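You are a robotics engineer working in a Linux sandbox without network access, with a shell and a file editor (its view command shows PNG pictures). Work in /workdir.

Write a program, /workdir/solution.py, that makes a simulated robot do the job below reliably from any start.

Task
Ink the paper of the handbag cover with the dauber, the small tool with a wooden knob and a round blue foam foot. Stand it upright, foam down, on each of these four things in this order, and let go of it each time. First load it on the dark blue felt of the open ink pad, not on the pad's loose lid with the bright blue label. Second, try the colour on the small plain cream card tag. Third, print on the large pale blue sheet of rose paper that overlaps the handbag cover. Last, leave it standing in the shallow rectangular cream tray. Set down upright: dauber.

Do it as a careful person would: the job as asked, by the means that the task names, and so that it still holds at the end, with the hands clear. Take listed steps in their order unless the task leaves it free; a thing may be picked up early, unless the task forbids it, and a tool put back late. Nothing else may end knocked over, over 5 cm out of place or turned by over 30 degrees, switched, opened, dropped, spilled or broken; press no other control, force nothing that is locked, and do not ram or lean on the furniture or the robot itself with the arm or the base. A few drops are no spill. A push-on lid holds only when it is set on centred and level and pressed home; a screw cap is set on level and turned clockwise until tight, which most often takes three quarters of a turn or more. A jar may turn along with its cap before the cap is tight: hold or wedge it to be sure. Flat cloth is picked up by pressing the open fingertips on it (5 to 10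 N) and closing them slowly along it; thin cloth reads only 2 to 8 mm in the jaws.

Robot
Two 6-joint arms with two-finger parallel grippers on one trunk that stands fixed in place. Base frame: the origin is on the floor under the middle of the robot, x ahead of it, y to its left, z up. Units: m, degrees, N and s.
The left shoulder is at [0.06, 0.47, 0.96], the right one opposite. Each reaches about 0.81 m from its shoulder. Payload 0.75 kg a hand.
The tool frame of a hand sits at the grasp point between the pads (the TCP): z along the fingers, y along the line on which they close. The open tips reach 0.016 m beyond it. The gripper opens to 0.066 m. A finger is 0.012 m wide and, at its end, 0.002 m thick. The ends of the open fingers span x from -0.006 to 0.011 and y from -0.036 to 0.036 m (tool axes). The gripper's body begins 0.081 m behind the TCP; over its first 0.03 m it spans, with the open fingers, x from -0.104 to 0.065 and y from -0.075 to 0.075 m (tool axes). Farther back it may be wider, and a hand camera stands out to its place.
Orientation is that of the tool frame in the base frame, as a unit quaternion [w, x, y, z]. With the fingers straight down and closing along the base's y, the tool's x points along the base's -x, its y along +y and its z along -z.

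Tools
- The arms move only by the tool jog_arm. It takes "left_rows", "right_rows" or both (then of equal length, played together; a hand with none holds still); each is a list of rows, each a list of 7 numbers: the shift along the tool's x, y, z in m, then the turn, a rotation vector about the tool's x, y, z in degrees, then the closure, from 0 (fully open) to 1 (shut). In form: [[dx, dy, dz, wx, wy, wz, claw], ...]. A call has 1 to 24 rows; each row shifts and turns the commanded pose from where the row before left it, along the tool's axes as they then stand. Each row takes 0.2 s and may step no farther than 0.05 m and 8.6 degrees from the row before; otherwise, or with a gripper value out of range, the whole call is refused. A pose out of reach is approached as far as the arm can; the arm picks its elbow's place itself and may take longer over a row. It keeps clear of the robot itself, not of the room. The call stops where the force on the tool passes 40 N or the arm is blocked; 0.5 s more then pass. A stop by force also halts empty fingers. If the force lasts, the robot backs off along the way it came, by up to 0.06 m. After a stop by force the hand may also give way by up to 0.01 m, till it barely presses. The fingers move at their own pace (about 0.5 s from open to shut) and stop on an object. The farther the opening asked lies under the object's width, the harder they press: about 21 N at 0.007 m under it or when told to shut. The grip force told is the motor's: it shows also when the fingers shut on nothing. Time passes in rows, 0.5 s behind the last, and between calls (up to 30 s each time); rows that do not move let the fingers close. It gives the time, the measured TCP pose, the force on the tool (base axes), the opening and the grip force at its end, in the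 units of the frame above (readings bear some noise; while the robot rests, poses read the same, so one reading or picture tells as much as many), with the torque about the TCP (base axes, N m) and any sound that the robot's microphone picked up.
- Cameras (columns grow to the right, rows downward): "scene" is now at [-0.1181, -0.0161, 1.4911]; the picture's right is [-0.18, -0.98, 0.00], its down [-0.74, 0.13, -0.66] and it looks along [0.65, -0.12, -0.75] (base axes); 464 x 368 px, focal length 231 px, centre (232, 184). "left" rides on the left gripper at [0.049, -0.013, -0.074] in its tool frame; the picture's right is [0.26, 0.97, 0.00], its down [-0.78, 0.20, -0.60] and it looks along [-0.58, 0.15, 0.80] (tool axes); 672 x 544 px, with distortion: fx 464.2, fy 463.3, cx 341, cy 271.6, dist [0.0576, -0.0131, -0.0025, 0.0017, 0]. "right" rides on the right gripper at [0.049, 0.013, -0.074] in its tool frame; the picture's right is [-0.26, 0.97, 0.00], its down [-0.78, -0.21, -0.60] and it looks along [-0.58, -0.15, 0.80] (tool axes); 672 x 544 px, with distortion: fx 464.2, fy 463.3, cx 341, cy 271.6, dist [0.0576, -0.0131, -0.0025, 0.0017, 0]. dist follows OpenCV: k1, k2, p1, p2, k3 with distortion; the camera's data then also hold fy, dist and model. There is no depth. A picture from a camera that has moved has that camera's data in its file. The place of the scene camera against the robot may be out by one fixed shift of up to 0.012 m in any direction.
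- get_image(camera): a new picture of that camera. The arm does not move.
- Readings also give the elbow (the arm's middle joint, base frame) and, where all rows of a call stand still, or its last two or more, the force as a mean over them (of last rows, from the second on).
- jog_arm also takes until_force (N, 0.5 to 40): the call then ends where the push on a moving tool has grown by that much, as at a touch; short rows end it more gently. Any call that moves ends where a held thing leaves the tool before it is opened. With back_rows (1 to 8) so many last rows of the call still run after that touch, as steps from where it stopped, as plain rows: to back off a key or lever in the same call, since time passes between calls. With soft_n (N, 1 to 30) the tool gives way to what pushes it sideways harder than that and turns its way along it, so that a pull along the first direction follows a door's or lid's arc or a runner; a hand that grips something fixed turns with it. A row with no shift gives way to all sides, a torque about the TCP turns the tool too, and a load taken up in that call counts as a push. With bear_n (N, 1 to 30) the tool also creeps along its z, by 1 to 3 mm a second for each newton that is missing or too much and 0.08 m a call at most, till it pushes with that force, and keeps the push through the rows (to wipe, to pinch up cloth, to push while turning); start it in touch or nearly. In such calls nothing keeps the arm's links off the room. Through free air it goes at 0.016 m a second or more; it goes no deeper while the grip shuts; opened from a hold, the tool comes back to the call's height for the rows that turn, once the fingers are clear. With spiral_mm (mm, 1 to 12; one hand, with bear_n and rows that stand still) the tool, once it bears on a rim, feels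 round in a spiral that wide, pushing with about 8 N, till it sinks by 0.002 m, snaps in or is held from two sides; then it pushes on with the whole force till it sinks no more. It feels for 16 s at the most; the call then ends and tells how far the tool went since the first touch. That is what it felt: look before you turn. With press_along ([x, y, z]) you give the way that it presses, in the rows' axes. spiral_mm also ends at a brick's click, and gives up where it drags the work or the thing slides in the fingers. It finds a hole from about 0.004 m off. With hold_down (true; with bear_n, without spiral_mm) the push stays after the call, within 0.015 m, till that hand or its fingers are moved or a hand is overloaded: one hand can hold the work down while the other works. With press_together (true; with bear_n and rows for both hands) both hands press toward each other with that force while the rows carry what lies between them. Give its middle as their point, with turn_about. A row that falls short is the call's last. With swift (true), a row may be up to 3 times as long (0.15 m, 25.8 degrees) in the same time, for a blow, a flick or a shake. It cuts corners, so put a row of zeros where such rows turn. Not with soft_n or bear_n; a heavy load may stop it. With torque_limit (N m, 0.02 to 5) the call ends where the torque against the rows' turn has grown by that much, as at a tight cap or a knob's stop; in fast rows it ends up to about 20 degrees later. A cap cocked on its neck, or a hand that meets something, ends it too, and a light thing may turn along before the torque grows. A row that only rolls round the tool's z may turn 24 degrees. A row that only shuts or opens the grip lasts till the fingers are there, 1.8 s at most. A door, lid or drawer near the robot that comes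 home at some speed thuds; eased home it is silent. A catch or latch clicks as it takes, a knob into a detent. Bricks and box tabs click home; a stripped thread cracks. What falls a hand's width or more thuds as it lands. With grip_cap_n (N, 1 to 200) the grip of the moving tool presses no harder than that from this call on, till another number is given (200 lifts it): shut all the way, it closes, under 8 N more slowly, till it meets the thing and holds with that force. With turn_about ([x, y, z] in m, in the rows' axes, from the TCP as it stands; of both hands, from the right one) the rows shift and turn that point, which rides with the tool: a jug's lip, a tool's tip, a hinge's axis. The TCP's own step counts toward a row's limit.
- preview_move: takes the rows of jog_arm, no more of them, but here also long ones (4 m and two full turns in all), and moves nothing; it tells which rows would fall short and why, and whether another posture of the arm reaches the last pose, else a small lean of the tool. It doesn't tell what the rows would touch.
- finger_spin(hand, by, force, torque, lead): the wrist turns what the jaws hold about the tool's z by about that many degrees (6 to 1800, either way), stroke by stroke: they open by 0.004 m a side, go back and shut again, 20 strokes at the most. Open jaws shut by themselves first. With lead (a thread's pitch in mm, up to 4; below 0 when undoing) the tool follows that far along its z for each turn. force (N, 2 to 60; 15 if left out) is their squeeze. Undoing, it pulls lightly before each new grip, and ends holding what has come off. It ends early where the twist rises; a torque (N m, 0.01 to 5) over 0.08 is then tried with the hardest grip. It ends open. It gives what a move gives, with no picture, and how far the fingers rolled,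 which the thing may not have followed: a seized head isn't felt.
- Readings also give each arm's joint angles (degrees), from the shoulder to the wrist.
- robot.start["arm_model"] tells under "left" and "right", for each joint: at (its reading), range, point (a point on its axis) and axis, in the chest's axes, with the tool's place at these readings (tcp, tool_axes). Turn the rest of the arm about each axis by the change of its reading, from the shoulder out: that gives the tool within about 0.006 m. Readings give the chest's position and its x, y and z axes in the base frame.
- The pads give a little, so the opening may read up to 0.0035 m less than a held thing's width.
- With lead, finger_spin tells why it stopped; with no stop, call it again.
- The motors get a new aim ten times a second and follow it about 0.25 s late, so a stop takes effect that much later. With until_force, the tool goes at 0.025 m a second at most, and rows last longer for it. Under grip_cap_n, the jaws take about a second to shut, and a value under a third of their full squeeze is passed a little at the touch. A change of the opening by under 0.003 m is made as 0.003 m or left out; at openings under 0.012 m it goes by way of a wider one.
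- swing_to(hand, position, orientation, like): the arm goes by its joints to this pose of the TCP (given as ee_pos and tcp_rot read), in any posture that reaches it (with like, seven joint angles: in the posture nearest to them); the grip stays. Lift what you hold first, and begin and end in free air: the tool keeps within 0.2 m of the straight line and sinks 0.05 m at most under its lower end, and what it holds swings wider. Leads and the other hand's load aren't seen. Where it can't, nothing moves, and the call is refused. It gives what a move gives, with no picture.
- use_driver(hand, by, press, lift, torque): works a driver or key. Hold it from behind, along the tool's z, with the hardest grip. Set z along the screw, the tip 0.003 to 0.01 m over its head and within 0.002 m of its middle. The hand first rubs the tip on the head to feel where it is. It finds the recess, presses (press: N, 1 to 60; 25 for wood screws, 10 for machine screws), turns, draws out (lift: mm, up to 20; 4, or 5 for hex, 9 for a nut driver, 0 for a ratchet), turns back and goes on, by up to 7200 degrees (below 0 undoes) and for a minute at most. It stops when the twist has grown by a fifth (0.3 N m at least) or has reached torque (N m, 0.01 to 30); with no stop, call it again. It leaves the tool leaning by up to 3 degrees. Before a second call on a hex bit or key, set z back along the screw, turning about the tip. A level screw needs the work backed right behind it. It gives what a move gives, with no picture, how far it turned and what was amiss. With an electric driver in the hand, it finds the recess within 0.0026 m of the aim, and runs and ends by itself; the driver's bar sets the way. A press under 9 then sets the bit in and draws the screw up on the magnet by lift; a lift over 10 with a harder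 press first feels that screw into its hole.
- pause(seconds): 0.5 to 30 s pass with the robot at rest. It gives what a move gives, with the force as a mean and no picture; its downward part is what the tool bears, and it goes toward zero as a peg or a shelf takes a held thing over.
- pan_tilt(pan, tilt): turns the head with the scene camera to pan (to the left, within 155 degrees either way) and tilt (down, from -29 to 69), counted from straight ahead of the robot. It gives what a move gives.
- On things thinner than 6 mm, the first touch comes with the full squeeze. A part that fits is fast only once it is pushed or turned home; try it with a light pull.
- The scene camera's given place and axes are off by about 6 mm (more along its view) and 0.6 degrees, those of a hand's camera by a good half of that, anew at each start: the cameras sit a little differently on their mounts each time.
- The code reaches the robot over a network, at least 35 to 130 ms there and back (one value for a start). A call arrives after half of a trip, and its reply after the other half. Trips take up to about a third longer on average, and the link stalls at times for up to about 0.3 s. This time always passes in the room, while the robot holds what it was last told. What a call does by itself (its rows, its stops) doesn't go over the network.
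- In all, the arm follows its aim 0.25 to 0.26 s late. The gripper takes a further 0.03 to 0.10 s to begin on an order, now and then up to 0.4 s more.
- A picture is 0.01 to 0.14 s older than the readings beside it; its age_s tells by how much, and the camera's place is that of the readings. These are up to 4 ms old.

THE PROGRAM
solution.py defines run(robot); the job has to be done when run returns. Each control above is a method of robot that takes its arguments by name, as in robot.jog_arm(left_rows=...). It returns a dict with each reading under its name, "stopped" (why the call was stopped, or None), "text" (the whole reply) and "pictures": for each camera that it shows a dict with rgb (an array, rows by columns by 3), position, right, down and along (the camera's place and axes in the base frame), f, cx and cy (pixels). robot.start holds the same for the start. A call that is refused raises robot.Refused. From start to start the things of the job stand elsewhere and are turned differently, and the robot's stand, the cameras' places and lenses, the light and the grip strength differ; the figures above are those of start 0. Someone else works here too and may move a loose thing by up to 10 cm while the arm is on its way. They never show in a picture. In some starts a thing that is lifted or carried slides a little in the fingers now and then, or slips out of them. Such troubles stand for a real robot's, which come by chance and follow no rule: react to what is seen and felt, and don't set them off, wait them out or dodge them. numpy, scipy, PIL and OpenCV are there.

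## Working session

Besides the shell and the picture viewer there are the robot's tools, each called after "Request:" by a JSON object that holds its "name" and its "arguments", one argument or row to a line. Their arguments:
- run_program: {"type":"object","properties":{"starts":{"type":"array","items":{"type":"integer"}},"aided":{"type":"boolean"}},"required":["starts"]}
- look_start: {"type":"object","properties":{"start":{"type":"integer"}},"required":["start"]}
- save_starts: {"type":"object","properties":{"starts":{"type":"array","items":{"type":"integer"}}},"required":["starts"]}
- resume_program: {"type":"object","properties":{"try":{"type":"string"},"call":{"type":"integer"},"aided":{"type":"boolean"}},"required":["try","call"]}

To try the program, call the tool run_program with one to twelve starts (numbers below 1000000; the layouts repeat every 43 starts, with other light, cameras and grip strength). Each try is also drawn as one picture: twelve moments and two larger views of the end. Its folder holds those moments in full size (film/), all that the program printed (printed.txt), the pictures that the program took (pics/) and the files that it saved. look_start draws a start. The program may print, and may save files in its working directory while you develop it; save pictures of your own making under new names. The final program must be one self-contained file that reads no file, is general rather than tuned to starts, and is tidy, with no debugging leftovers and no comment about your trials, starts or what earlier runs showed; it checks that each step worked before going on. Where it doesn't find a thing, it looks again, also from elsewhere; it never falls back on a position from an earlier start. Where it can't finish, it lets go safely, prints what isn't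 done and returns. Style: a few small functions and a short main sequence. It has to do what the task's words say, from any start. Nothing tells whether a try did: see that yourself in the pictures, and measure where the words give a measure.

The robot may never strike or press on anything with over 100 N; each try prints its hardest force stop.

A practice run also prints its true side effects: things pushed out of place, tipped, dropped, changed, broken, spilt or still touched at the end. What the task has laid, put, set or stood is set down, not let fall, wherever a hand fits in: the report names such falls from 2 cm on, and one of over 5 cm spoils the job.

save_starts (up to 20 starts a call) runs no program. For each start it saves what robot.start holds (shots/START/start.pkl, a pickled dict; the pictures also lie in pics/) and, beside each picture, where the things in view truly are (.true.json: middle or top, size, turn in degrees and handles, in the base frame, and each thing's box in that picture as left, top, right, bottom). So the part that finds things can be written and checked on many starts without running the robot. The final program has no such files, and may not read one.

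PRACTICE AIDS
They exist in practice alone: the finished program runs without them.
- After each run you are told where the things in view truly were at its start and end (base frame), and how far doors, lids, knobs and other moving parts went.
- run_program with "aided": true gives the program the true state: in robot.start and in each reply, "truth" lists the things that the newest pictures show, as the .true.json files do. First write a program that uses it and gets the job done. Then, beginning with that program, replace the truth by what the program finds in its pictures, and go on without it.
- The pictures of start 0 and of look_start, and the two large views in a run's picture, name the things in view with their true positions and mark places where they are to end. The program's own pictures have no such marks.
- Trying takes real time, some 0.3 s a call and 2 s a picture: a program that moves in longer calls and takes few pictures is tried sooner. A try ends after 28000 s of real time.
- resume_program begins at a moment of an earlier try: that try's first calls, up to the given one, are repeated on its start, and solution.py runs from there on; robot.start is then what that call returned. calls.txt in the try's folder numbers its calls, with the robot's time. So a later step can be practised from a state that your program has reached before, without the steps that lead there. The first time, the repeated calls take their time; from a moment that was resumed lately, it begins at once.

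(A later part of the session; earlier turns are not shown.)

Request:
{"name": "run_program", "arguments": {
  "starts": [40,41,42,206,208,210,211,731,1234,9999,54321,777777],
  "aided": false
}}

```text
start 40: the program ran to its end; ended at 154 s after 125 calls; force stops 0; side effects: none; picture: runs/020_start40/film.png
truly, at the start (base frame, m): ink dauber middle [0.676, -0.18, 0.783], turned -126.0 degrees; ink pad middle [0.328, 0.019, 0.756], turned -119.0 degrees; card tag middle [0.413, 0.246, 0.75], turned -143.0 degrees; rose paper middle [0.618, 0.197, 0.751], its own corners [[0.502, 0.253, 0.75], [0.527, 0.107, 0.75], [0.734, 0.142, 0.75], [0.709, 0.288, 0.751]], 100% lying open; scrap tray top [0.312, -0.152, 0.753], turned 95.0 degrees; card tag middle [0.56, -0.6, 0.75], turned -81.0 degrees; scrap tray middle [0.312, -0.152, 0.762], turned -177.0 degrees; handbag cover middle [0.641, 0.225, 0.75], turned -80.0 degrees; handbag cover spine middle [0.63, 0.288, 0.751], turned to -0.4 degrees (shut 90.0, open 0.0); brayer middle [0.597, -0.04, 0.753], turned -77.0 degrees; handbag cover back panel middle [0.619, 0.347, 0.757], turned to -7.8 degrees (shut 90.0, open 0.0); brayer roller middle [0.647, -0.028, 0.761], turned to 0.0 degrees (shut 0.0, open 360.0); handbag cover flap middle [0.615, 0.372, 0.75], turned to 90.3 degrees (shut 90.0, open 0.0); card tag middle [0.565, -0.435, 0.75], turned -84.0 degrees
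truly, at the end (base frame, m): ink dauber middle [0.316, -0.154, 0.787], turned -80.0 degrees; ink pad middle [0.328, 0.019, 0.756], turned -119.0 degrees; card tag middle [0.414, 0.245, 0.75], turned -143.0 degrees; rose paper middle [0.618, 0.198, 0.751], its own corners [[0.502, 0.252, 0.75], [0.528, 0.107, 0.75], [0.735, 0.143, 0.75], [0.709, 0.289, 0.751]], 100% lying open; scrap tray top [0.312, -0.152, 0.753], turned 95.0 degrees; card tag middle [0.56, -0.6, 0.75], turned -81.0 degrees; card tag middle [0.565, -0.435, 0.75], turned -84.0 degrees; handbag cover back panel middle [0.62, 0.347, 0.757], turned to -7.9 degrees (shut 90.0, open 0.0); bare handbag cover middle [0.58, 0.726, 0.75], turned -92.0 degrees; bone folder middle [0.535, -0.234, 0.753], turned -76.0 degrees; green card leaf middle [0.71, -0.472, 0.764], turned to 158.0 degrees (shut 180.0, open 0.0); yellow card leaf middle [0.715, -0.597, 0.764], turned to 158.0 degrees (shut 180.0, open 0.0); handbag cover spine middle [0.63, 0.287, 0.75], turned to -0.3 degrees (shut 90.0, open 0.0); rubber stamp middle [0.64, -0.275, 0.763], turned -78.0 degrees; bare handbag cover spine middle [0.582, 0.79, 0.75], turned to 0.0 degrees (shut 90.0, open 0.0); scrap tray middle [0.312, -0.152, 0.762], turned -177.0 degrees
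truly, parts that move: handbag cover spine turns from 90 (shut) to 0 (open) degrees: -0.4 at the start, -0.4 to -0.3 on the way, -0.3 at the end; handbag cover back panel turns from 90 (shut) to 0 (open) degrees: -7.8 at the start, -7.9 to -7.8 on the way, -7.9 at the end; brayer roller turns from 0 (shut) to 360 (open) degrees: 0 at the start, 0 to 0 on the way, 0 at the end; handbag cover flap turns from 90 (shut) to 0 (open) degrees: 90.3 at the start, 90.3 to 90.3 on the way, 90.3 at the end; bare handbag cover spine turns from 90 (shut) to 0 (open) degrees: 0 at the start, 0 to 0 on the way, 0 at the end; green card leaf turns from 180 (shut) to 0 (open) degrees: 158 at the start, 158 to 158 on the way, 158 at the end; yellow card leaf turns from 180 (shut) to 0 (open) degrees: 158 at the start, 158 to 158 on the way, 158 at the end
Done

start 41: the program ran to its end; ended at 179 s after 153 calls; force stops 0; side effects: none; picture: runs/020_start41/film.png
truly, at the start (base frame, m): ink dauber middle [0.602, -0.182, 0.783], turned -63.0 degrees; ink pad middle [0.429, 0.124, 0.756], turned -51.0 degrees; card tag middle [0.281, 0.151, 0.75], turned -168.0 degrees; rose paper middle [0.618, 0.197, 0.751], its own corners [[0.502, 0.253, 0.75], [0.527, 0.107, 0.75], [0.734, 0.142, 0.75], [0.709, 0.288, 0.751]], 100% lying open; scrap tray top [0.31, -0.245, 0.753], turned -51.0 degrees; card tag middle [0.56, -0.6, 0.75], turned -81.0 degrees; card tag middle [0.565, -0.435, 0.75], turned -84.0 degrees
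truly, at the end (base frame, m): ink dauber middle [0.309, -0.246, 0.787], turned -30.0 degrees; ink pad middle [0.429, 0.124, 0.756], turned -51.0 degrees; card tag middle [0.281, 0.151, 0.75], turned -168.0 degrees; rose paper middle [0.618, 0.197, 0.751], its own corners [[0.501, 0.252, 0.75], [0.527, 0.106, 0.75], [0.734, 0.142, 0.75], [0.708, 0.287, 0.751]], 100% lying open; scrap tray top [0.311, -0.244, 0.753], turned -51.0 degrees; card tag middle [0.56, -0.6, 0.75], turned -81.0 degrees; card tag middle [0.565, -0.435, 0.75], turned -84.0 degrees; scrap tray middle [0.311, -0.244, 0.762], turned 37.0 degrees; eraser middle [0.595, -0.355, 0.756], turned -20.0 degrees; bare handbag cover middle [0.58, 0.726, 0.75], turned -92.0 degrees; handbag cover back panel middle [0.619, 0.347, 0.757], turned to -7.9 degrees (shut 90.0, open 0.0); emery board middle [0.675, 0.506, 0.751], turned -89.0 degrees; bare handbag cover spine middle [0.582, 0.79, 0.75], turned to 0.0 degrees (shut 90.0, open 0.0); green card leaf middle [0.71, -0.472, 0.764], turned to 158.0 degrees (shut 180.0, open 0.0); bone folder middle [0.535, -0.234, 0.753], turned -76.0 degrees; yellow card leaf middle [0.715, -0.597, 0.764], turned to 158.0 degrees (shut 180.0, open 0.0)
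truly, parts that move: handbag cover top strip turns from 90 (shut) to 0 (open) degrees: 97.9 at the start, 97.9 to 97.9 on the way, 97.9 at the end; handbag cover flap turns from 90 (shut) to 0 (open) degrees: 90.3 at the start, 90.3 to 90.3 on the way, 90.3 at the end; handbag cover back panel turns from 90 (shut) to 0 (open) degrees: -7.8 at the start, -7.9 to -7.8 on the way, -7.9 at the end; bare handbag cover spine turns from 90 (shut) to 0 (open) degrees: 0 at the start, 0 to 0 on the way, 0 at the end; handbag cover spine turns from 90 (shut) to 0 (open) degrees: -0.4 at the start, -0.4 to -0.3 on the way, -0.3 at the end; green card leaf turns from 180 (shut) to 0 (open) degrees: 158 at the start, 158 to 158 on the way, 158 at the end; yellow card leaf turns from 180 (shut) to 0 (open) degrees: 158 at the start, 158 to 158 on the way, 158 at the end; brayer roller turns from 0 (shut) to 360 (open) degrees: 0 at the start, 0 to 0 on the way, 0 at the end
Done

start 42: the program ran to its end; ended at 181 s after 159 calls; force stops 0; side effects: none; picture: runs/020_start42/film.png
truly, at the start (base frame, m): ink dauber middle [0.614, -0.297, 0.783], turned -107.0 degrees; ink pad middle [0.369, -0.145, 0.756], turned 108.0 degrees; card tag middle [0.408, 0.178, 0.75], turned -60.0 degrees; rose paper middle [0.618, 0.097, 0.751], its own corners [[0.502, 0.153, 0.75], [0.527, 0.007, 0.75], [0.734, 0.042, 0.75], [0.709, 0.188, 0.751]], 100% lying open; scrap tray top [0.44, -0.319, 0.753], turned -2.0 degrees; scrap tray middle [0.44, -0.319, 0.762], turned 86.0 degrees; bone folder middle [0.535, -0.334, 0.753], turned -76.0 degrees
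truly, at the end (base frame, m): ink dauber middle [0.438, -0.319, 0.787], turned -75.0 degrees; ink pad middle [0.368, -0.144, 0.756], turned 108.0 degrees; card tag middle [0.409, 0.177, 0.75], turned -60.0 degrees; rose paper middle [0.618, 0.097, 0.751], its own corners [[0.502, 0.153, 0.75], [0.526, 0.007, 0.75], [0.734, 0.042, 0.75], [0.709, 0.187, 0.751]], 100% lying open; scrap tray top [0.44, -0.319, 0.753], turned -2.0 degrees; card tag middle [0.565, -0.535, 0.75], turned -84.0 degrees; scrap tray middle [0.44, -0.319, 0.762], turned 86.0 degrees; eraser middle [0.595, -0.455, 0.756], turned -20.0 degrees; bare handbag cover middle [0.58, 0.626, 0.75], turned -92.0 degrees; bone folder middle [0.535, -0.334, 0.753], turned -76.0 degrees; card tag middle [0.56, -0.7, 0.75], turned -81.0 degrees; bare handbag cover spine middle [0.582, 0.69, 0.75], turned to 0.0 degrees (shut 90.0, open 0.0); rubber stamp middle [0.64, -0.375, 0.763], turned -78.0 degrees; bare handbag cover back panel middle [0.584, 0.75, 0.75], turned to 0.0 degrees (shut 90.0, open 0.0); emery board middle [0.675, 0.406, 0.751], turned -89.0 degrees; green card leaf middle [0.71, -0.572, 0.764], turned to 158.0 degrees (shut 180.0, open 0.0)
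truly, parts that move: bare handbag cover spine turns from 90 (shut) to 0 (open) degrees: 0 at the start, 0 to 0 on the way, 0 at the end; handbag cover top strip turns from 90 (shut) to 0 (open) degrees: 97.9 at the start, 97.9 to 97.9 on the way, 97.9 at the end; handbag cover flap turns from 90 (shut) to 0 (open) degrees: 90.3 at the start, 90.3 to 90.3 on the way, 90.3 at the end; handbag cover back panel turns from 90 (shut) to 0 (open) degrees: -7.8 at the start, -7.8 to -7.8 on the way, -7.8 at the end; handbag cover spine turns from 90 (shut) to 0 (open) degrees: -0.4 at the start, -0.4 to -0.4 on the way, -0.4 at the end; green card leaf turns from 180 (shut) to 0 (open) degrees: 158 at the start, 158 to 158 on the way, 158 at the end; bare handbag cover back panel turns from 90 (shut) to 0 (open) degrees: 0 at the start, 0 to 0 on the way, 0 at the end; brayer roller turns from 0 (shut) to 360 (open) degrees: 0 at the start, 0 to 0 on the way, 0 at the end
Done

start 206: the program ran to its end; ended at 179 s after 153 calls; force stops 0; side effects: none; picture: runs/020_start206/film.png
truly, at the start (base frame, m): ink dauber middle [0.675, -0.189, 0.783], turned 21.0 degrees; ink pad middle [0.362, 0.01, 0.756], turned -126.0 degrees; card tag middle [0.446, 0.198, 0.75], turned -101.0 degrees; rose paper middle [0.618, 0.197, 0.751], its own corners [[0.502, 0.253, 0.75], [0.527, 0.107, 0.75], [0.734, 0.142, 0.75], [0.709, 0.288, 0.751]], 100% lying open; scrap tray top [0.412, -0.26, 0.753], turned 85.0 degrees; scrap tray middle [0.412, -0.26, 0.762], turned 173.0 degrees; bone folder middle [0.535, -0.234, 0.753], turned -76.0 degrees; handbag cover middle [0.641, 0.225, 0.75], turned -80.0 degrees; handbag cover spine middle [0.63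, 0.288, 0.751], turned to -0.4 degrees (shut 90.0, open 0.0); rubber stamp middle [0.64, -0.275, 0.763], turned -78.0 degrees; eraser middle [0.595, -0.355, 0.756], turned -20.0 degrees; handbag cover back panel middle [0.619, 0.347, 0.757], turned to -7.8 degrees (shut 90.0, open 0.0); brayer middle [0.597, -0.04, 0.753], turned -78.0 degrees; card tag middle [0.565, -0.435, 0.75], turned -84.0 degrees; brayer roller middle [0.647, -0.029, 0.761], turned to 0.0 degrees (shut 0.0, open 360.0); rubber stamp middle [0.705, -0.295, 0.763], turned -98.0 degrees
truly, at the end (base frame, m): ink dauber middle [0.411, -0.253, 0.787], turned 69.0 degrees; ink pad middle [0.362, 0.01, 0.756], turned -126.0 degrees; card tag middle [0.446, 0.198, 0.75], turned -101.0 degrees; rose paper middle [0.618, 0.197, 0.751], its own corners [[0.502, 0.252, 0.75], [0.527, 0.106, 0.75], [0.734, 0.142, 0.75], [0.709, 0.288, 0.751]], 100% lying open; scrap tray top [0.412, -0.26, 0.753], turned 85.0 degrees; card tag middle [0.56, -0.6, 0.75], turned -81.0 degrees; card tag middle [0.565, -0.435, 0.75], turned -84.0 degrees; scrap tray middle [0.412, -0.26, 0.762], turned 173.0 degrees; eraser middle [0.595, -0.355, 0.756], turned -20.0 degrees; bare handbag cover middle [0.58, 0.726, 0.75], turned -92.0 degrees; handbag cover back panel middle [0.619, 0.347, 0.757], turned to -7.8 degrees (shut 90.0, open 0.0); emery board middle [0.675, 0.506, 0.751], turned -89.0 degrees; green card leaf middle [0.71, -0.472, 0.764], turned to 158.0 degrees (shut 180.0, open 0.0); bone folder middle [0.535, -0.234, 0.753], turned -76.0 degrees; bare handbag cover spine middle [0.582, 0.79, 0.75], turned to 0.0 degrees (shut 90.0, open 0.0); yellow card leaf middle [0.715, -0.597, 0.764], turned to 158.0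 degrees (shut 180.0, open 0.0)
truly, parts that move: handbag cover spine turns from 90 (shut) to 0 (open) degrees: -0.4 at the start, -0.4 to -0.3 on the way, -0.3 at the end; handbag cover back panel turns from 90 (shut) to 0 (open) degrees: -7.8 at the start, -7.8 to -7.8 on the way, -7.8 at the end; brayer roller turns from 0 (shut) to 360 (open) degrees: 0 at the start, 0 to 0 on the way, 0 at the end; bare handbag cover spine turns from 90 (shut) to 0 (open) degrees: 0 at the start, 0 to 0 on the way, 0 at the end; green card leaf turns from 180 (shut) to 0 (open) degrees: 158 at the start, 158 to 158 on the way, 158 at the end; yellow card leaf turns from 180 (shut) to 0 (open) degrees: 158 at the start, 158 to 158 on the way, 158 at the end
Done

start 208: the program ran to its end; ended at 185 s after 156 calls; force stops 0; side effects: none; picture: runs/020_start208/film.png
truly, at the start (base frame, m): ink dauber middle [0.676, -0.3, 0.783], turned 113.0 degrees; ink pad middle [0.374, -0.079, 0.756], turned 169.0 degrees; card tag middle [0.278, 0.114, 0.75], turned 171.0 degrees; rose paper middle [0.618, 0.097, 0.751], its own corners [[0.502, 0.153, 0.75], [0.527, 0.007, 0.75], [0.734, 0.042, 0.75], [0.709, 0.188, 0.751]], 100% lying open; scrap tray top [0.327, -0.34, 0.753], turned 136.0 degrees; handbag cover middle [0.641, 0.125, 0.75], turned -80.0 degrees; handbag cover spine middle [0.63, 0.188, 0.751], turned to -0.4 degrees (shut 90.0, open 0.0); card tag middle [0.56, -0.7, 0.75], turned -81.0 degrees; handbag cover back panel middle [0.619, 0.247, 0.757], turned to -7.8 degrees (shut 90.0, open 0.0); handbag cover flap middle [0.615, 0.272, 0.75], turned to 90.3 degrees (shut 90.0, open 0.0); brayer middle [0.597, -0.14, 0.753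], turned -78.0 degrees; brayer roller middle [0.647, -0.129, 0.761], turned to 0.0 degrees (shut 0.0, open 360.0); card tag middle [0.565, -0.535, 0.75], turned -84.0 degrees
truly, at the end (base frame, m): ink dauber middle [0.323, -0.337, 0.787], turned -160.0 degrees; ink pad middle [0.374, -0.079, 0.756], turned 169.0 degrees; card tag middle [0.278, 0.115, 0.75], turned 171.0 degrees; rose paper middle [0.619, 0.097, 0.751], its own corners [[0.503, 0.153, 0.75], [0.528, 0.007, 0.75], [0.735, 0.042, 0.75], [0.71, 0.188, 0.751]], 100% lying open; scrap tray top [0.327, -0.34, 0.753], turned 136.0 degrees; scrap tray middle [0.327, -0.34, 0.762], turned -136.0 degrees; card tag middle [0.565, -0.535, 0.75], turned -84.0 degrees; eraser middle [0.595, -0.455, 0.756], turned -20.0 degrees; bare handbag cover middle [0.58, 0.626, 0.75], turned -92.0 degrees; bone folder middle [0.535, -0.334, 0.753], turned -76.0 degrees; card tag middle [0.56, -0.7, 0.75], turned -81.0 degrees; bare handbag cover spine middle [0.582, 0.69, 0.75], turned to 0.0 degrees (shut 90.0, open 0.0); rubber stamp middle [0.64, -0.375, 0.763], turned -78.0 degrees; emery board middle [0.675, 0.406, 0.751], turned -89.0 degrees; green card leaf middle [0.71, -0.572, 0.764], turned to 158.0 degrees (shut 180.0, open 0.0); rubber stamp middle [0.705, -0.395, 0.763], turned -98.0 degrees
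truly, parts that move: handbag cover spine turns from 90 (shut) to 0 (open) degrees: -0.4 at the start, -0.4 to -0.3 on the way, -0.3 at the end; handbag cover back panel turns from 90 (shut) to 0 (open) degrees: -7.8 at the start, -7.8 to -7.8 on the way, -7.8 at the end; handbag cover flap turns from 90 (shut) to 0 (open) degrees: 90.3 at the start, 90.3 to 90.3 on the way, 90.3 at the end; brayer roller turns from 0 (shut) to 360 (open) degrees: 0 at the start, 0 to 0 on the way, 0 at the end; green card leaf turns from 180 (shut) to 0 (open) degrees: 158 at the start, 158 to 158 on the way, 158 at the end; bare handbag cover spine turns from 90 (shut) to 0 (open) degrees: 0 at the start, 0 to 0 on the way, 0 at the end
Done

start 210: the program ran to its end; ended at 182 s after 150 calls; force stops 0; side effects: none; picture: runs/020_start210/film.png
truly, at the start (base frame, m): ink dauber middle [0.605, -0.275, 0.783], turned 126.0 degrees; ink pad middle [0.453, -0.14, 0.756], turned 95.0 degrees; card tag middle [0.284, 0.058, 0.75], turned -60.0 degrees; rose paper middle [0.618, 0.097, 0.751], its own corners [[0.502, 0.153, 0.75], [0.527, 0.007, 0.75], [0.734, 0.042, 0.75], [0.709, 0.188, 0.751]], 100% lying open; scrap tray top [0.325, -0.386, 0.753], turned 167.0 degrees; scrap tray middle [0.325, -0.386, 0.762], turned -105.0 degrees; bone folder middle [0.535, -0.334, 0.753], turned -76.0 degrees
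truly, at the end (base frame, m): ink dauber middle [0.331, -0.384, 0.787], turned -163.0 degrees; ink pad middle [0.454, -0.139, 0.756], turned 95.0 degrees; card tag middle [0.284, 0.058, 0.75], turned -60.0 degrees; rose paper middle [0.619, 0.096, 0.751], its own corners [[0.503, 0.152, 0.75], [0.528, 0.006, 0.75], [0.735, 0.041, 0.75], [0.71, 0.187, 0.751]], 100% lying open; scrap tray top [0.325, -0.386, 0.753], turned 167.0 degrees; scrap tray middle [0.325, -0.386, 0.762], turned -105.0 degrees; card tag middle [0.565, -0.535, 0.75], turned -84.0 degrees; eraser middle [0.595, -0.455, 0.756], turned -20.0 degrees; bare handbag cover middle [0.58, 0.626, 0.75], turned -92.0 degrees; bone folder middle [0.535, -0.334, 0.753], turned -76.0 degrees; card tag middle [0.56, -0.7, 0.75], turned -81.0 degrees; rubber stamp middle [0.64, -0.375, 0.763], turned -78.0 degrees; emery board middle [0.675, 0.406, 0.751], turned -89.0 degrees; green card leaf middle [0.71, -0.572, 0.764], turned to 158.0 degrees (shut 180.0, open 0.0); rubber stamp middle [0.705, -0.395, 0.763], turned -98.0 degrees; handbag cover back panel middle [0.619, 0.247, 0.757], turned to -7.8 degrees (shut 90.0, open 0.0)
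truly, parts that move: handbag cover top strip turns from 90 (shut) to 0 (open) degrees: 97.9 at the start, 97.9 to 97.9 on the way, 97.9 at the end; handbag cover flap turns from 90 (shut) to 0 (open) degrees: 90.3 at the start, 90.3 to 90.3 on the way, 90.3 at the end; handbag cover back panel turns from 90 (shut) to 0 (open) degrees: -7.8 at the start, -7.8 to -7.8 on the way, -7.8 at the end; handbag cover spine turns from 90 (shut) to 0 (open) degrees: -0.4 at the start, -0.4 to -0.3 on the way, -0.3 at the end; green card leaf turns from 180 (shut) to 0 (open) degrees: 158 at the start, 158 to 158 on the way, 158 at the end; brayer roller turns from 0 (shut) to 360 (open) degrees: 0 at the start, 0 to 0 on the way, 0 at the end
Done

start 211: the program ran to its end; ended at 185 s after 154 calls; force stops 0; side effects: none; picture: runs/020_start211/film.png
truly, at the start (base frame, m): ink dauber middle [0.564, -0.163, 0.783], turned -10.0 degrees; ink pad middle [0.372, -0.058, 0.756], turned 107.0 degrees; card tag middle [0.261, 0.098, 0.75], turned -52.0 degrees; rose paper middle [0.568, 0.197, 0.751], its own corners [[0.452, 0.253, 0.75], [0.477, 0.107, 0.75], [0.684, 0.142, 0.75], [0.659, 0.288, 0.751]], 100% lying open; scrap tray top [0.389, -0.263, 0.753], turned 7.0 degrees; scrap tray middle [0.389, -0.263, 0.762], turned 95.0 degrees; bone folder middle [0.485, -0.234, 0.753], turned -76.0 degrees; handbag cover middle [0.591, 0.225, 0.75], turned -80.0 degrees; handbag cover spine middle [0.58, 0.288, 0.751], turned to -0.4 degrees (shut 90.0, open 0.0); brayer middle [0.547, -0.04, 0.753], turned -78.0 degrees; handbag cover back panel middle [0.569, 0.347, 0.757], turned to -7.8 degrees (shut 90.0, open 0.0); brayer roller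 middle [0.597, -0.029, 0.761], turned to 0.0 degrees (shut 0.0, open 360.0); rubber stamp middle [0.59, -0.275, 0.763], turned -78.0 degrees
truly, at the end (base frame, m): ink dauber middle [0.385, -0.261, 0.787], turned 88.0 degrees; ink pad middle [0.372, -0.058, 0.756], turned 107.0 degrees; card tag middle [0.26, 0.099, 0.75], turned -52.0 degrees; rose paper middle [0.567, 0.197, 0.751], its own corners [[0.45, 0.251, 0.75], [0.477, 0.105, 0.75], [0.683, 0.143, 0.75], [0.657, 0.288, 0.751]], 100% lying open; scrap tray top [0.389, -0.263, 0.753], turned 7.0 degrees; card tag middle [0.51, -0.6, 0.75], turned -81.0 degrees; card tag middle [0.515, -0.435, 0.75], turned -84.0 degrees; eraser middle [0.545, -0.355, 0.756], turned -20.0 degrees; scrap tray middle [0.389, -0.263, 0.762], turned 95.0 degrees; emery board middle [0.625, 0.506, 0.751], turned -89.0 degrees; handbag cover back panel middle [0.569, 0.347, 0.757], turned to -7.8 degrees (shut 90.0, open 0.0); bare handbag cover middle [0.53, 0.726, 0.75], turned -92.0 degrees; green card leaf middle [0.66, -0.472, 0.764], turned to 158.0 degrees (shut 180.0, open 0.0); yellow card leaf middle [0.665, -0.597, 0.764], turned to 158.0 degrees (shut 180.0, open 0.0); bone folder middle [0.485, -0.234, 0.753], turned -76.0 degrees; handbag cover spine middle [0.58, 0.288, 0.75], turned to -0.3 degrees (shut 90.0, open 0.0)
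truly, parts that move: handbag cover spine turns from 90 (shut) to 0 (open) degrees: -0.4 at the start, -0.4 to -0.3 on the way, -0.3 at the end; handbag cover back panel turns from 90 (shut) to 0 (open) degrees: -7.8 at the start, -7.8 to -7.8 on the way, -7.8 at the end; brayer roller turns from 0 (shut) to 360 (open) degrees: 0 at the start, 0 to 0 on the way, 0 at the end; bare handbag cover spine turns from 90 (shut) to 0 (open) degrees: 0 at the start, 0 to 0 on the way, 0 at the end; bare handbag cover back panel turns from 90 (shut) to 0 (open) degrees: 0 at the start, 0 to 0 on the way, 0 at the end; green card leaf turns from 180 (shut) to 0 (open) degrees: 158 at the start, 158 to 158 on the way, 158 at the end; yellow card leaf turns from 180 (shut) to 0 (open) degrees: 158 at the start, 158 to 158 on the way, 158 at the end
Done

start 731: the program ran to its end; ended at 172 s after 145 calls; force stops 0; side effects: none; picture: runs/020_start731/film.png
truly, at the start (base frame, m): ink dauber middle [0.605, -0.146, 0.783], turned -108.0 degrees; ink pad middle [0.299, 0.038, 0.756], turned 49.0 degrees; card tag middle [0.32, 0.24, 0.75], turned -82.0 degrees; rose paper middle [0.568, 0.247, 0.751], its own corners [[0.452, 0.303, 0.75], [0.477, 0.157, 0.75], [0.684, 0.192, 0.75], [0.659, 0.338, 0.751]], 100% lying open; scrap tray top [0.32, -0.239, 0.753], turned 149.0 degrees; card tag middle [0.51, -0.55, 0.75], turned -81.0 degrees; handbag cover middle [0.591, 0.275, 0.75], turned -80.0 degrees; brayer middle [0.547, 0.01, 0.753], turned -77.0 degrees; handbag cover spine middle [0.58, 0.338, 0.751], turned to -0.4 degrees (shut 90.0, open 0.0); sponge middle [0.77, -0.79, 0.836]; brayer roller middle [0.597, 0.022, 0.761], turned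 to 0.0 degrees (shut 0.0, open 360.0); yellow card leaf middle [0.665, -0.547, 0.764], turned to 158.0 degrees (shut 180.0, open 0.0); folded card middle [0.665, -0.55, 0.75], turned -95.0 degrees; handbag cover back panel middle [0.569, 0.397, 0.757], turned to -7.8 degrees (shut 90.0, open 0.0); pencil middle [0.657, 0.036, 0.754], turned -62.0 degrees; card tag middle [0.515, -0.385, 0.75], turned -84.0 degrees
truly, at the end (base frame, m): ink dauber middle [0.317, -0.239, 0.787], turned -40.0 degrees; ink pad middle [0.299, 0.038, 0.756], turned 49.0 degrees; card tag middle [0.32, 0.24, 0.75], turned -82.0 degrees; rose paper middle [0.584, 0.26, 0.751], its own corners [[0.466, 0.311, 0.75], [0.496, 0.166, 0.75], [0.702, 0.209, 0.75], [0.671, 0.354, 0.751]], 100% lying open; scrap tray top [0.32, -0.239, 0.753], turned 149.0 degrees; card tag middle [0.51, -0.55, 0.75], turned -81.0 degrees; card tag middle [0.515, -0.385, 0.75], turned -84.0 degrees; handbag cover back panel middle [0.569, 0.397, 0.757], turned to -7.8 degrees (shut 90.0, open 0.0); emery board middle [0.625, 0.556, 0.751], turned -89.0 degrees; eraser middle [0.545, -0.305, 0.756], turned -20.0 degrees; scrap tray middle [0.32, -0.239, 0.762], turned -123.0 degrees; handbag cover spine middle [0.58, 0.338, 0.75], turned to -0.4 degrees (shut 90.0, open 0.0); yellow card leaf middle [0.665, -0.547, 0.764], turned to 158.0 degrees (shut 180.0, open 0.0); folded card middle [0.665, -0.55, 0.75], turned -95.0 degrees; green card leaf middle [0.66, -0.422, 0.764], turned to 158.0 degrees (shut 180.0, open 0.0); folded card middle [0.66, -0.425, 0.75], turned -87.0 degrees
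truly, parts that move: handbag cover spine turns from 90 (shut) to 0 (open) degrees: -0.4 at the start, -0.4 to -0.4 on the way, -0.4 at the end; brayer roller turns from 0 (shut) to 360 (open) degrees: 0 at the start, 0 to 0 on the way, 0 at the end; yellow card leaf turns from 180 (shut) to 0 (open) degrees: 158 at the start, 158 to 158 on the way, 158 at the end; handbag cover back panel turns from 90 (shut) to 0 (open) degrees: -7.8 at the start, -7.8 to -7.8 on the way, -7.8 at the end; bare handbag cover spine turns from 90 (shut) to 0 (open) degrees: 0 at the start, 0 to 0 on the way, 0 at the end; green card leaf turns from 180 (shut) to 0 (open) degrees: 158 at the start, 158 to 158 on the way, 158 at the end
Done

start 1234: the program ran to its end; ended at 194 s after 154 calls; force stops 0; side effects: none; picture: runs/020_start1234/film.png
truly, at the start (base frame, m): ink dauber middle [0.674, -0.256, 0.783], turned -48.0 degrees; ink pad middle [0.318, -0.014, 0.756], turned -129.0 degrees; card tag middle [0.311, 0.125, 0.75], turned 178.0 degrees; rose paper middle [0.618, 0.147, 0.751], its own corners [[0.502, 0.203, 0.75], [0.527, 0.057, 0.75], [0.734, 0.092, 0.75], [0.709, 0.238, 0.751]], 100% lying open; scrap tray top [0.381, -0.288, 0.753], turned -160.0 degrees; handbag cover middle [0.641, 0.175, 0.75], turned -80.0 degrees; brayer middle [0.597, -0.09, 0.753], turned -78.0 degrees; handbag cover spine middle [0.63, 0.238, 0.751], turned to -0.4 degrees (shut 90.0, open 0.0); card tag middle [0.56, -0.65, 0.75], turned -81.0 degrees; brayer roller middle [0.647, -0.079, 0.761], turned to 0.0 degrees (shut 0.0, open 360.0); handbag cover back panel middle [0.619, 0.297, 0.757], turned to -7.8 degrees (shut 90.0, open 0.0)
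truly, at the end (base frame, m): ink dauber middle [0.384, -0.285, 0.787], turned 29.0 degrees; ink pad middle [0.318, -0.014, 0.756], turned -129.0 degrees; card tag middle [0.312, 0.127, 0.75], turned 178.0 degrees; rose paper middle [0.618, 0.147, 0.751], its own corners [[0.502, 0.203, 0.75], [0.527, 0.057, 0.75], [0.734, 0.092, 0.75], [0.709, 0.238, 0.751]], 100% lying open; scrap tray top [0.382, -0.288, 0.753], turned -160.0 degrees; card tag middle [0.565, -0.485, 0.75], turned -84.0 degrees; scrap tray middle [0.382, -0.288, 0.762], turned -72.0 degrees; card tag middle [0.56, -0.65, 0.75], turned -81.0 degrees; bare handbag cover middle [0.58, 0.676, 0.75], turned -92.0 degrees; bone folder middle [0.535, -0.284, 0.753], turned -76.0 degrees; bare handbag cover spine middle [0.582, 0.74, 0.75], turned to 0.0 degrees (shut 90.0, open 0.0); emery board middle [0.675, 0.456, 0.751], turned -89.0 degrees; rubber stamp middle [0.64, -0.325, 0.763], turned -78.0 degrees; handbag cover back panel middle [0.619, 0.297, 0.757], turned to -7.8 degrees (shut 90.0, open 0.0); green card leaf middle [0.71, -0.522, 0.764], turned to 158.0 degrees (shut 180.0, open 0.0); bare handbag cover back panel middle [0.584, 0.8, 0.75], turned to 0.0 degrees (shut 90.0, open 0.0)
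truly, parts that move: handbag cover spine turns from 90 (shut) to 0 (open) degrees: -0.4 at the start, -0.4 to -0.3 on the way, -0.3 at the end; brayer roller turns from 0 (shut) to 360 (open) degrees: 0 at the start, 0 to 0 on the way, 0 at the end; handbag cover back panel turns from 90 (shut) to 0 (open) degrees: -7.8 at the start, -7.8 to -7.8 on the way, -7.8 at the end; green card leaf turns from 180 (shut) to 0 (open) degrees: 158 at the start, 158 to 158 on the way, 158 at the end; yellow card leaf turns from 180 (shut) to 0 (open) degrees: 158 at the start, 158 to 158 on the way, 158 at the end; bare handbag cover spine turns from 90 (shut) to 0 (open) degrees: 0 at the start, 0 to 0 on the way, 0 at the end; bare handbag cover back panel turns from 90 (shut) to 0 (open) degrees: 0 at the start, 0 to 0 on the way, 0 at the end
Done

start 9999: the program ran to its end; ended at 198 s after 160 calls; force stops 0; side effects: none; picture: runs/020_start9999/film.png
truly, at the start (base frame, m): ink dauber middle [0.704, -0.234, 0.783], turned -7.0 degrees; ink pad middle [0.333, -0.093, 0.756], turned -160.0 degrees; card tag middle [0.326, 0.189, 0.75], turned -46.0 degrees; rose paper middle [0.618, 0.147, 0.751], its own corners [[0.502, 0.203, 0.75], [0.527, 0.057, 0.75], [0.734, 0.092, 0.75], [0.709, 0.238, 0.751]], 100% lying open; scrap tray top [0.415, -0.341, 0.753], turned 90.0 degrees; card tag middle [0.56, -0.65, 0.75], turned -81.0 degrees; handbag cover middle [0.641, 0.175, 0.75], turned -80.0 degrees; handbag cover spine middle [0.63, 0.238, 0.751], turned to -0.4 degrees (shut 90.0, open 0.0); handbag cover back panel middle [0.619, 0.297, 0.757], turned to -7.8 degrees (shut 90.0, open 0.0)
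truly, at the end (base frame, m): ink dauber middle [0.411, -0.34, 0.787], turned 42.0 degrees; ink pad middle [0.333, -0.093, 0.756], turned -160.0 degrees; card tag middle [0.326, 0.189, 0.75], turned -46.0 degrees; rose paper middle [0.62, 0.146, 0.751], its own corners [[0.504, 0.201, 0.75], [0.529, 0.056, 0.75], [0.736, 0.091, 0.75], [0.711, 0.237, 0.751]], 100% lying open; scrap tray top [0.415, -0.341, 0.753], turned 90.0 degrees; scrap tray middle [0.415, -0.341, 0.762], turned 178.0 degrees; card tag middle [0.565, -0.485, 0.75], turned -84.0 degrees; card tag middle [0.56, -0.65, 0.75], turned -81.0 degrees; eraser middle [0.595, -0.405, 0.756], turned -20.0 degrees; bare handbag cover middle [0.58, 0.676, 0.75], turned -92.0 degrees; bone folder middle [0.535, -0.284, 0.753], turned -76.0 degrees; bare handbag cover spine middle [0.582, 0.74, 0.75], turned to 0.0 degrees (shut 90.0, open 0.0); emery board middle [0.675, 0.456, 0.751], turned -89.0 degrees; rubber stamp middle [0.64, -0.325, 0.763], turned -78.0 degrees; handbag cover back panel middle [0.619, 0.297, 0.757], turned to -7.8 degrees (shut 90.0, open 0.0); green card leaf middle [0.71, -0.522, 0.764], turned to 158.0 degrees (shut 180.0, open 0.0)
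truly, parts that move: handbag cover spine turns from 90 (shut) to 0 (open) degrees: -0.4 at the start, -0.4 to -0.3 on the way, -0.3 at the end; handbag cover back panel turns from 90 (shut) to 0 (open) degrees: -7.8 at the start, -7.8 to -7.8 on the way, -7.8 at the end; handbag cover top strip turns from 90 (shut) to 0 (open) degrees: 97.9 at the start, 97.9 to 97.9 on the way, 97.9 at the end; bare handbag cover spine turns from 90 (shut) to 0 (open) degrees: 0 at the start, 0 to 0 on the way, 0 at the end; handbag cover flap turns from 90 (shut) to 0 (open) degrees: 90.3 at the start, 90.3 to 90.3 on the way, 90.3 at the end; bare handbag cover back panel turns from 90 (shut) to 0 (open) degrees: 0 at the start, 0 to 0 on the way, 0 at the end; green card leaf turns from 180 (shut) to 0 (open) degrees: 158 at the start, 158 to 158 on the way, 158 at the end; brayer roller turns from 0 (shut) to 360 (open) degrees: 0 at the start, 0 to 0 on the way, 0 at the end
Done

start 54321: the program ran to its end; ended at 187 s after 158 calls; force stops 0; side effects: none; picture: runs/020_start54321/film.png
truly, at the start (base frame, m): ink dauber middle [0.569, -0.158, 0.783], turned -97.0 degrees; ink pad middle [0.268, 0.067, 0.756], turned 14.0 degrees; card tag middle [0.336, 0.175, 0.75], turned -33.0 degrees; rose paper middle [0.568, 0.197, 0.751], its own corners [[0.452, 0.253, 0.75], [0.477, 0.107, 0.75], [0.684, 0.142, 0.75], [0.659, 0.288, 0.751]], 100% lying open; scrap tray top [0.248, -0.265, 0.753], turned -79.0 degrees; card tag middle [0.515, -0.435, 0.75], turned -84.0 degrees; card tag middle [0.51, -0.6, 0.75], turned -81.0 degrees; eraser middle [0.545, -0.355, 0.756], turned -20.0 degrees; scrap tray middle [0.248, -0.265, 0.762],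 turned 9.0 degrees; green card leaf middle [0.66, -0.472, 0.764], turned to 158.0 degrees (shut 180.0, open 0.0); bone folder middle [0.485, -0.234, 0.753], turned -76.0 degrees; folded card middle [0.66, -0.475, 0.75], turned -87.0 degrees; rubber stamp middle [0.59, -0.275, 0.763], turned -78.0 degrees; yellow card leaf middle [0.665, -0.597, 0.764], turned to 158.0 degrees (shut 180.0, open 0.0); handbag cover middle [0.591, 0.225, 0.75], turned -80.0 degrees; folded card middle [0.665, -0.6, 0.75], turned -95.0 degrees
truly, at the end (base frame, m): ink dauber middle [0.24, -0.265, 0.787], turned 19.0 degrees; ink pad middle [0.268, 0.068, 0.756], turned 14.0 degrees; card tag middle [0.337, 0.174, 0.75], turned -33.0 degrees; rose paper middle [0.568, 0.197, 0.751], its own corners [[0.452, 0.253, 0.75], [0.477, 0.107, 0.75], [0.684, 0.142, 0.75], [0.659, 0.288, 0.751]], 100% lying open; scrap tray top [0.248, -0.265, 0.753], turned -80.0 degrees; card tag middle [0.51, -0.6, 0.75], turned -81.0 degrees; card tag middle [0.515, -0.435, 0.75], turned -84.0 degrees; emery board middle [0.625, 0.506, 0.751], turned -89.0 degrees; bare handbag cover middle [0.53, 0.726, 0.75], turned -92.0 degrees; handbag cover back panel middle [0.569, 0.347, 0.757], turned to -7.8 degrees (shut 90.0, open 0.0); scrap tray middle [0.248, -0.265, 0.762], turned 8.0 degrees; green card leaf middle [0.66, -0.472, 0.764], turned to 158.0 degrees (shut 180.0, open 0.0); yellow card leaf middle [0.665, -0.597, 0.764], turned to 158.0 degrees (shut 180.0, open 0.0); bare handbag cover spine middle [0.532, 0.79, 0.75], turned to 0.0 degrees (shut 90.0, open 0.0); handbag cover spine middle [0.58, 0.288, 0.75], turned to -0.4 degrees (shut 90.0, open 0.0); bone folder middle [0.485, -0.234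, 0.753], turned -76.0 degrees
truly, parts that move: green card leaf turns from 180 (shut) to 0 (open) degrees: 158 at the start, 158 to 158 on the way, 158 at the end; yellow card leaf turns from 180 (shut) to 0 (open) degrees: 158 at the start, 158 to 158 on the way, 158 at the end; handbag cover back panel turns from 90 (shut) to 0 (open) degrees: -7.8 at the start, -7.8 to -7.8 on the way, -7.8 at the end; handbag cover spine turns from 90 (shut) to 0 (open) degrees: -0.4 at the start, -0.4 to -0.4 on the way, -0.4 at the end; brayer roller turns from 0 (shut) to 360 (open) degrees: 0 at the start, 0 to 0 on the way, 0 at the end; bare handbag cover spine turns from 90 (shut) to 0 (open) degrees: 0 at the start, 0 to 0 on the way, 0 at the end; bare handbag cover back panel turns from 90 (shut) to 0 (open) degrees: 0 at the start, 0 to 0 on the way, 0 at the end
Done

start 777777: the program ran to its end; ended at 192 s after 151 calls; force stops 0; side effects: none; picture: runs/020_start777777/film.png
truly, at the start (base frame, m): ink dauber middle [0.676, -0.3, 0.783], turned 113.0 degrees; ink pad middle [0.374, -0.079, 0.756], turned 169.0 degrees; card tag middle [0.278, 0.114, 0.75], turned 171.0 degrees; rose paper middle [0.618, 0.097, 0.751], its own corners [[0.502, 0.153, 0.75], [0.527, 0.007, 0.75], [0.734, 0.042, 0.75], [0.709, 0.188, 0.751]], 100% lying open; scrap tray top [0.327, -0.34, 0.753], turned 136.0 degrees; card tag middle [0.56, -0.7, 0.75], turned -81.0 degrees; handbag cover middle [0.641, 0.125, 0.75], turned -80.0 degrees; handbag cover spine middle [0.63, 0.188, 0.751], turned to -0.4 degrees (shut 90.0, open 0.0); handbag cover back panel middle [0.619, 0.247, 0.757], turned to -7.8 degrees (shut 90.0, open 0.0); handbag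 cover flap middle [0.615, 0.272, 0.75], turned to 90.3 degrees (shut 90.0, open 0.0); handbag cover top strip middle [0.61, 0.3, 0.758], turned to 97.9 degrees (shut 90.0, open 0.0); brayer middle [0.597, -0.14, 0.753], turned -78.0 degrees
truly, at the end (base frame, m): ink dauber middle [0.32, -0.338, 0.787], turned -153.0 degrees; ink pad middle [0.374, -0.079, 0.756], turned 169.0 degrees; card tag middle [0.278, 0.114, 0.75], turned 171.0 degrees; rose paper middle [0.617, 0.097, 0.751], its own corners [[0.501, 0.152, 0.75], [0.526, 0.006, 0.75], [0.733, 0.042, 0.75], [0.708, 0.188, 0.751]], 100% lying open; scrap tray top [0.327, -0.34, 0.753], turned 136.0 degrees; scrap tray middle [0.327, -0.34, 0.762], turned -136.0 degrees; card tag middle [0.565, -0.535, 0.75], turned -84.0 degrees; bare handbag cover middle [0.58, 0.626, 0.75], turned -92.0 degrees; bone folder middle [0.535, -0.334, 0.753], turned -76.0 degrees; card tag middle [0.56, -0.7, 0.75], turned -81.0 degrees; bare handbag cover spine middle [0.582, 0.69, 0.75], turned to 0.0 degrees (shut 90.0, open 0.0); rubber stamp middle [0.64, -0.375, 0.763], turned -78.0 degrees; bare handbag cover back panel middle [0.584, 0.75, 0.75], turned to 0.0 degrees (shut 90.0, open 0.0); emery board middle [0.675, 0.406, 0.751], turned -89.0 degrees; green card leaf middle [0.71, -0.572, 0.764], turned to 158.0 degrees (shut 180.0, open 0.0); rubber stamp middle [0.705, -0.395, 0.763], turned -98.0 degrees
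truly, parts that move: handbag cover spine turns from 90 (shut) to 0 (open) degrees: -0.4 at the start, -0.4 to -0.3 on the way, -0.3 at the end; handbag cover back panel turns from 90 (shut) to 0 (open) degrees: -7.8 at the start, -7.9 to -7.8 on the way, -7.9 at the end; handbag cover flap turns from 90 (shut) to 0 (open) degrees: 90.3 at the start, 90.3 to 90.3 on the way, 90.3 at the end; handbag cover top strip turns from 90 (shut) to 0 (open) degrees: 97.9 at the start, 97.9 to 97.9 on the way, 97.9 at the end; bare handbag cover spine turns from 90 (shut) to 0 (open) degrees: 0 at the start, 0 to 0 on the way, 0 at the end; bare handbag cover back panel turns from 90 (shut) to 0 (open) degrees: 0 at the start, 0 to 0 on the way, 0 at the end; green card leaf turns from 180 (shut) to 0 (open) degrees: 158 at the start, 158 to 158 on the way, 158 at the end; brayer roller turns from 0 (shut) to 360 (open) degrees: 0 at the start, 0 to 0 on the way, 0 at the end
Done
```

```bash
cd /workdir; cat > tmp/released.py <<'EOF'
import sys,glob,cv2,os,numpy as np
def sheet(runs,out):
    rows=[]
    for run in runs:
        F=[f for f in sorted(glob.glob(f'/workdir/runs/{run}/pics/*.png')) if 'scene' not in f and '/000_' not in f]
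        n=[int(os.path.basename(f)[:3]) for f in F]; cam=[f.split('_')[-1] for f in F]
        pick=[F[i] for i in range(2,len(F)) if cam[i]==cam[i-1]==cam[i-2]==cam[i-3] and n[i]-n[i-1]>=8 and n[i-1]-n[i-2]<=5 and n[i-2]-n[i-3]<=5
              and any(n[j]-n[j-1]>=5 for j in (i-3,)) and held(F[i-1])]
        ims=[]
        for f in pick[:5]:
            im=cv2.resize(cv2.imread(f)[:420,80:600],(290,234),interpolation=cv2.INTER_AREA)
            cv2.putText(im,run[9:]+' #'+os.path.basename(f)[:3],(4,228),0,.5,(255,255,255),1); ims.append(im)
        print(run,len(pick))
        rows.append(np.hstack(ims+[np.zeros((234,290,3),np.uint8)]*(4-len(ims)))[:,:1160])
    cv2.imwrite(out,np.vstack(rows))
def held(f):
    im=cv2.imread(f).astype(float); left='left' in f
    band=im[300:330,(170 if left else 200):(470 if left else 500)].max(axis=2)
    return (band<110).mean()>0.45
S=[40,41,42,206,208,210,211,731,1234,9999,54321,777777]
sheet([f'020_start{s}' for s in S[:6]],'/workdir/tmp/a.png'); sheet([f'020_start{s}' for s in S[6:]],'/workdir/tmp/b.png')
EOF
python tmp/released.py; cat runs/020_*/printed.txt | sort | uniq -c
```

```text
020_start40 4
020_start41 4
020_start42 4
020_start206 4
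020_start208 4
020_start210 4
020_start211 5
020_start731 4
020_start1234 4
020_start9999 4
020_start54321 4
020_start777777 4
     12 Done
```

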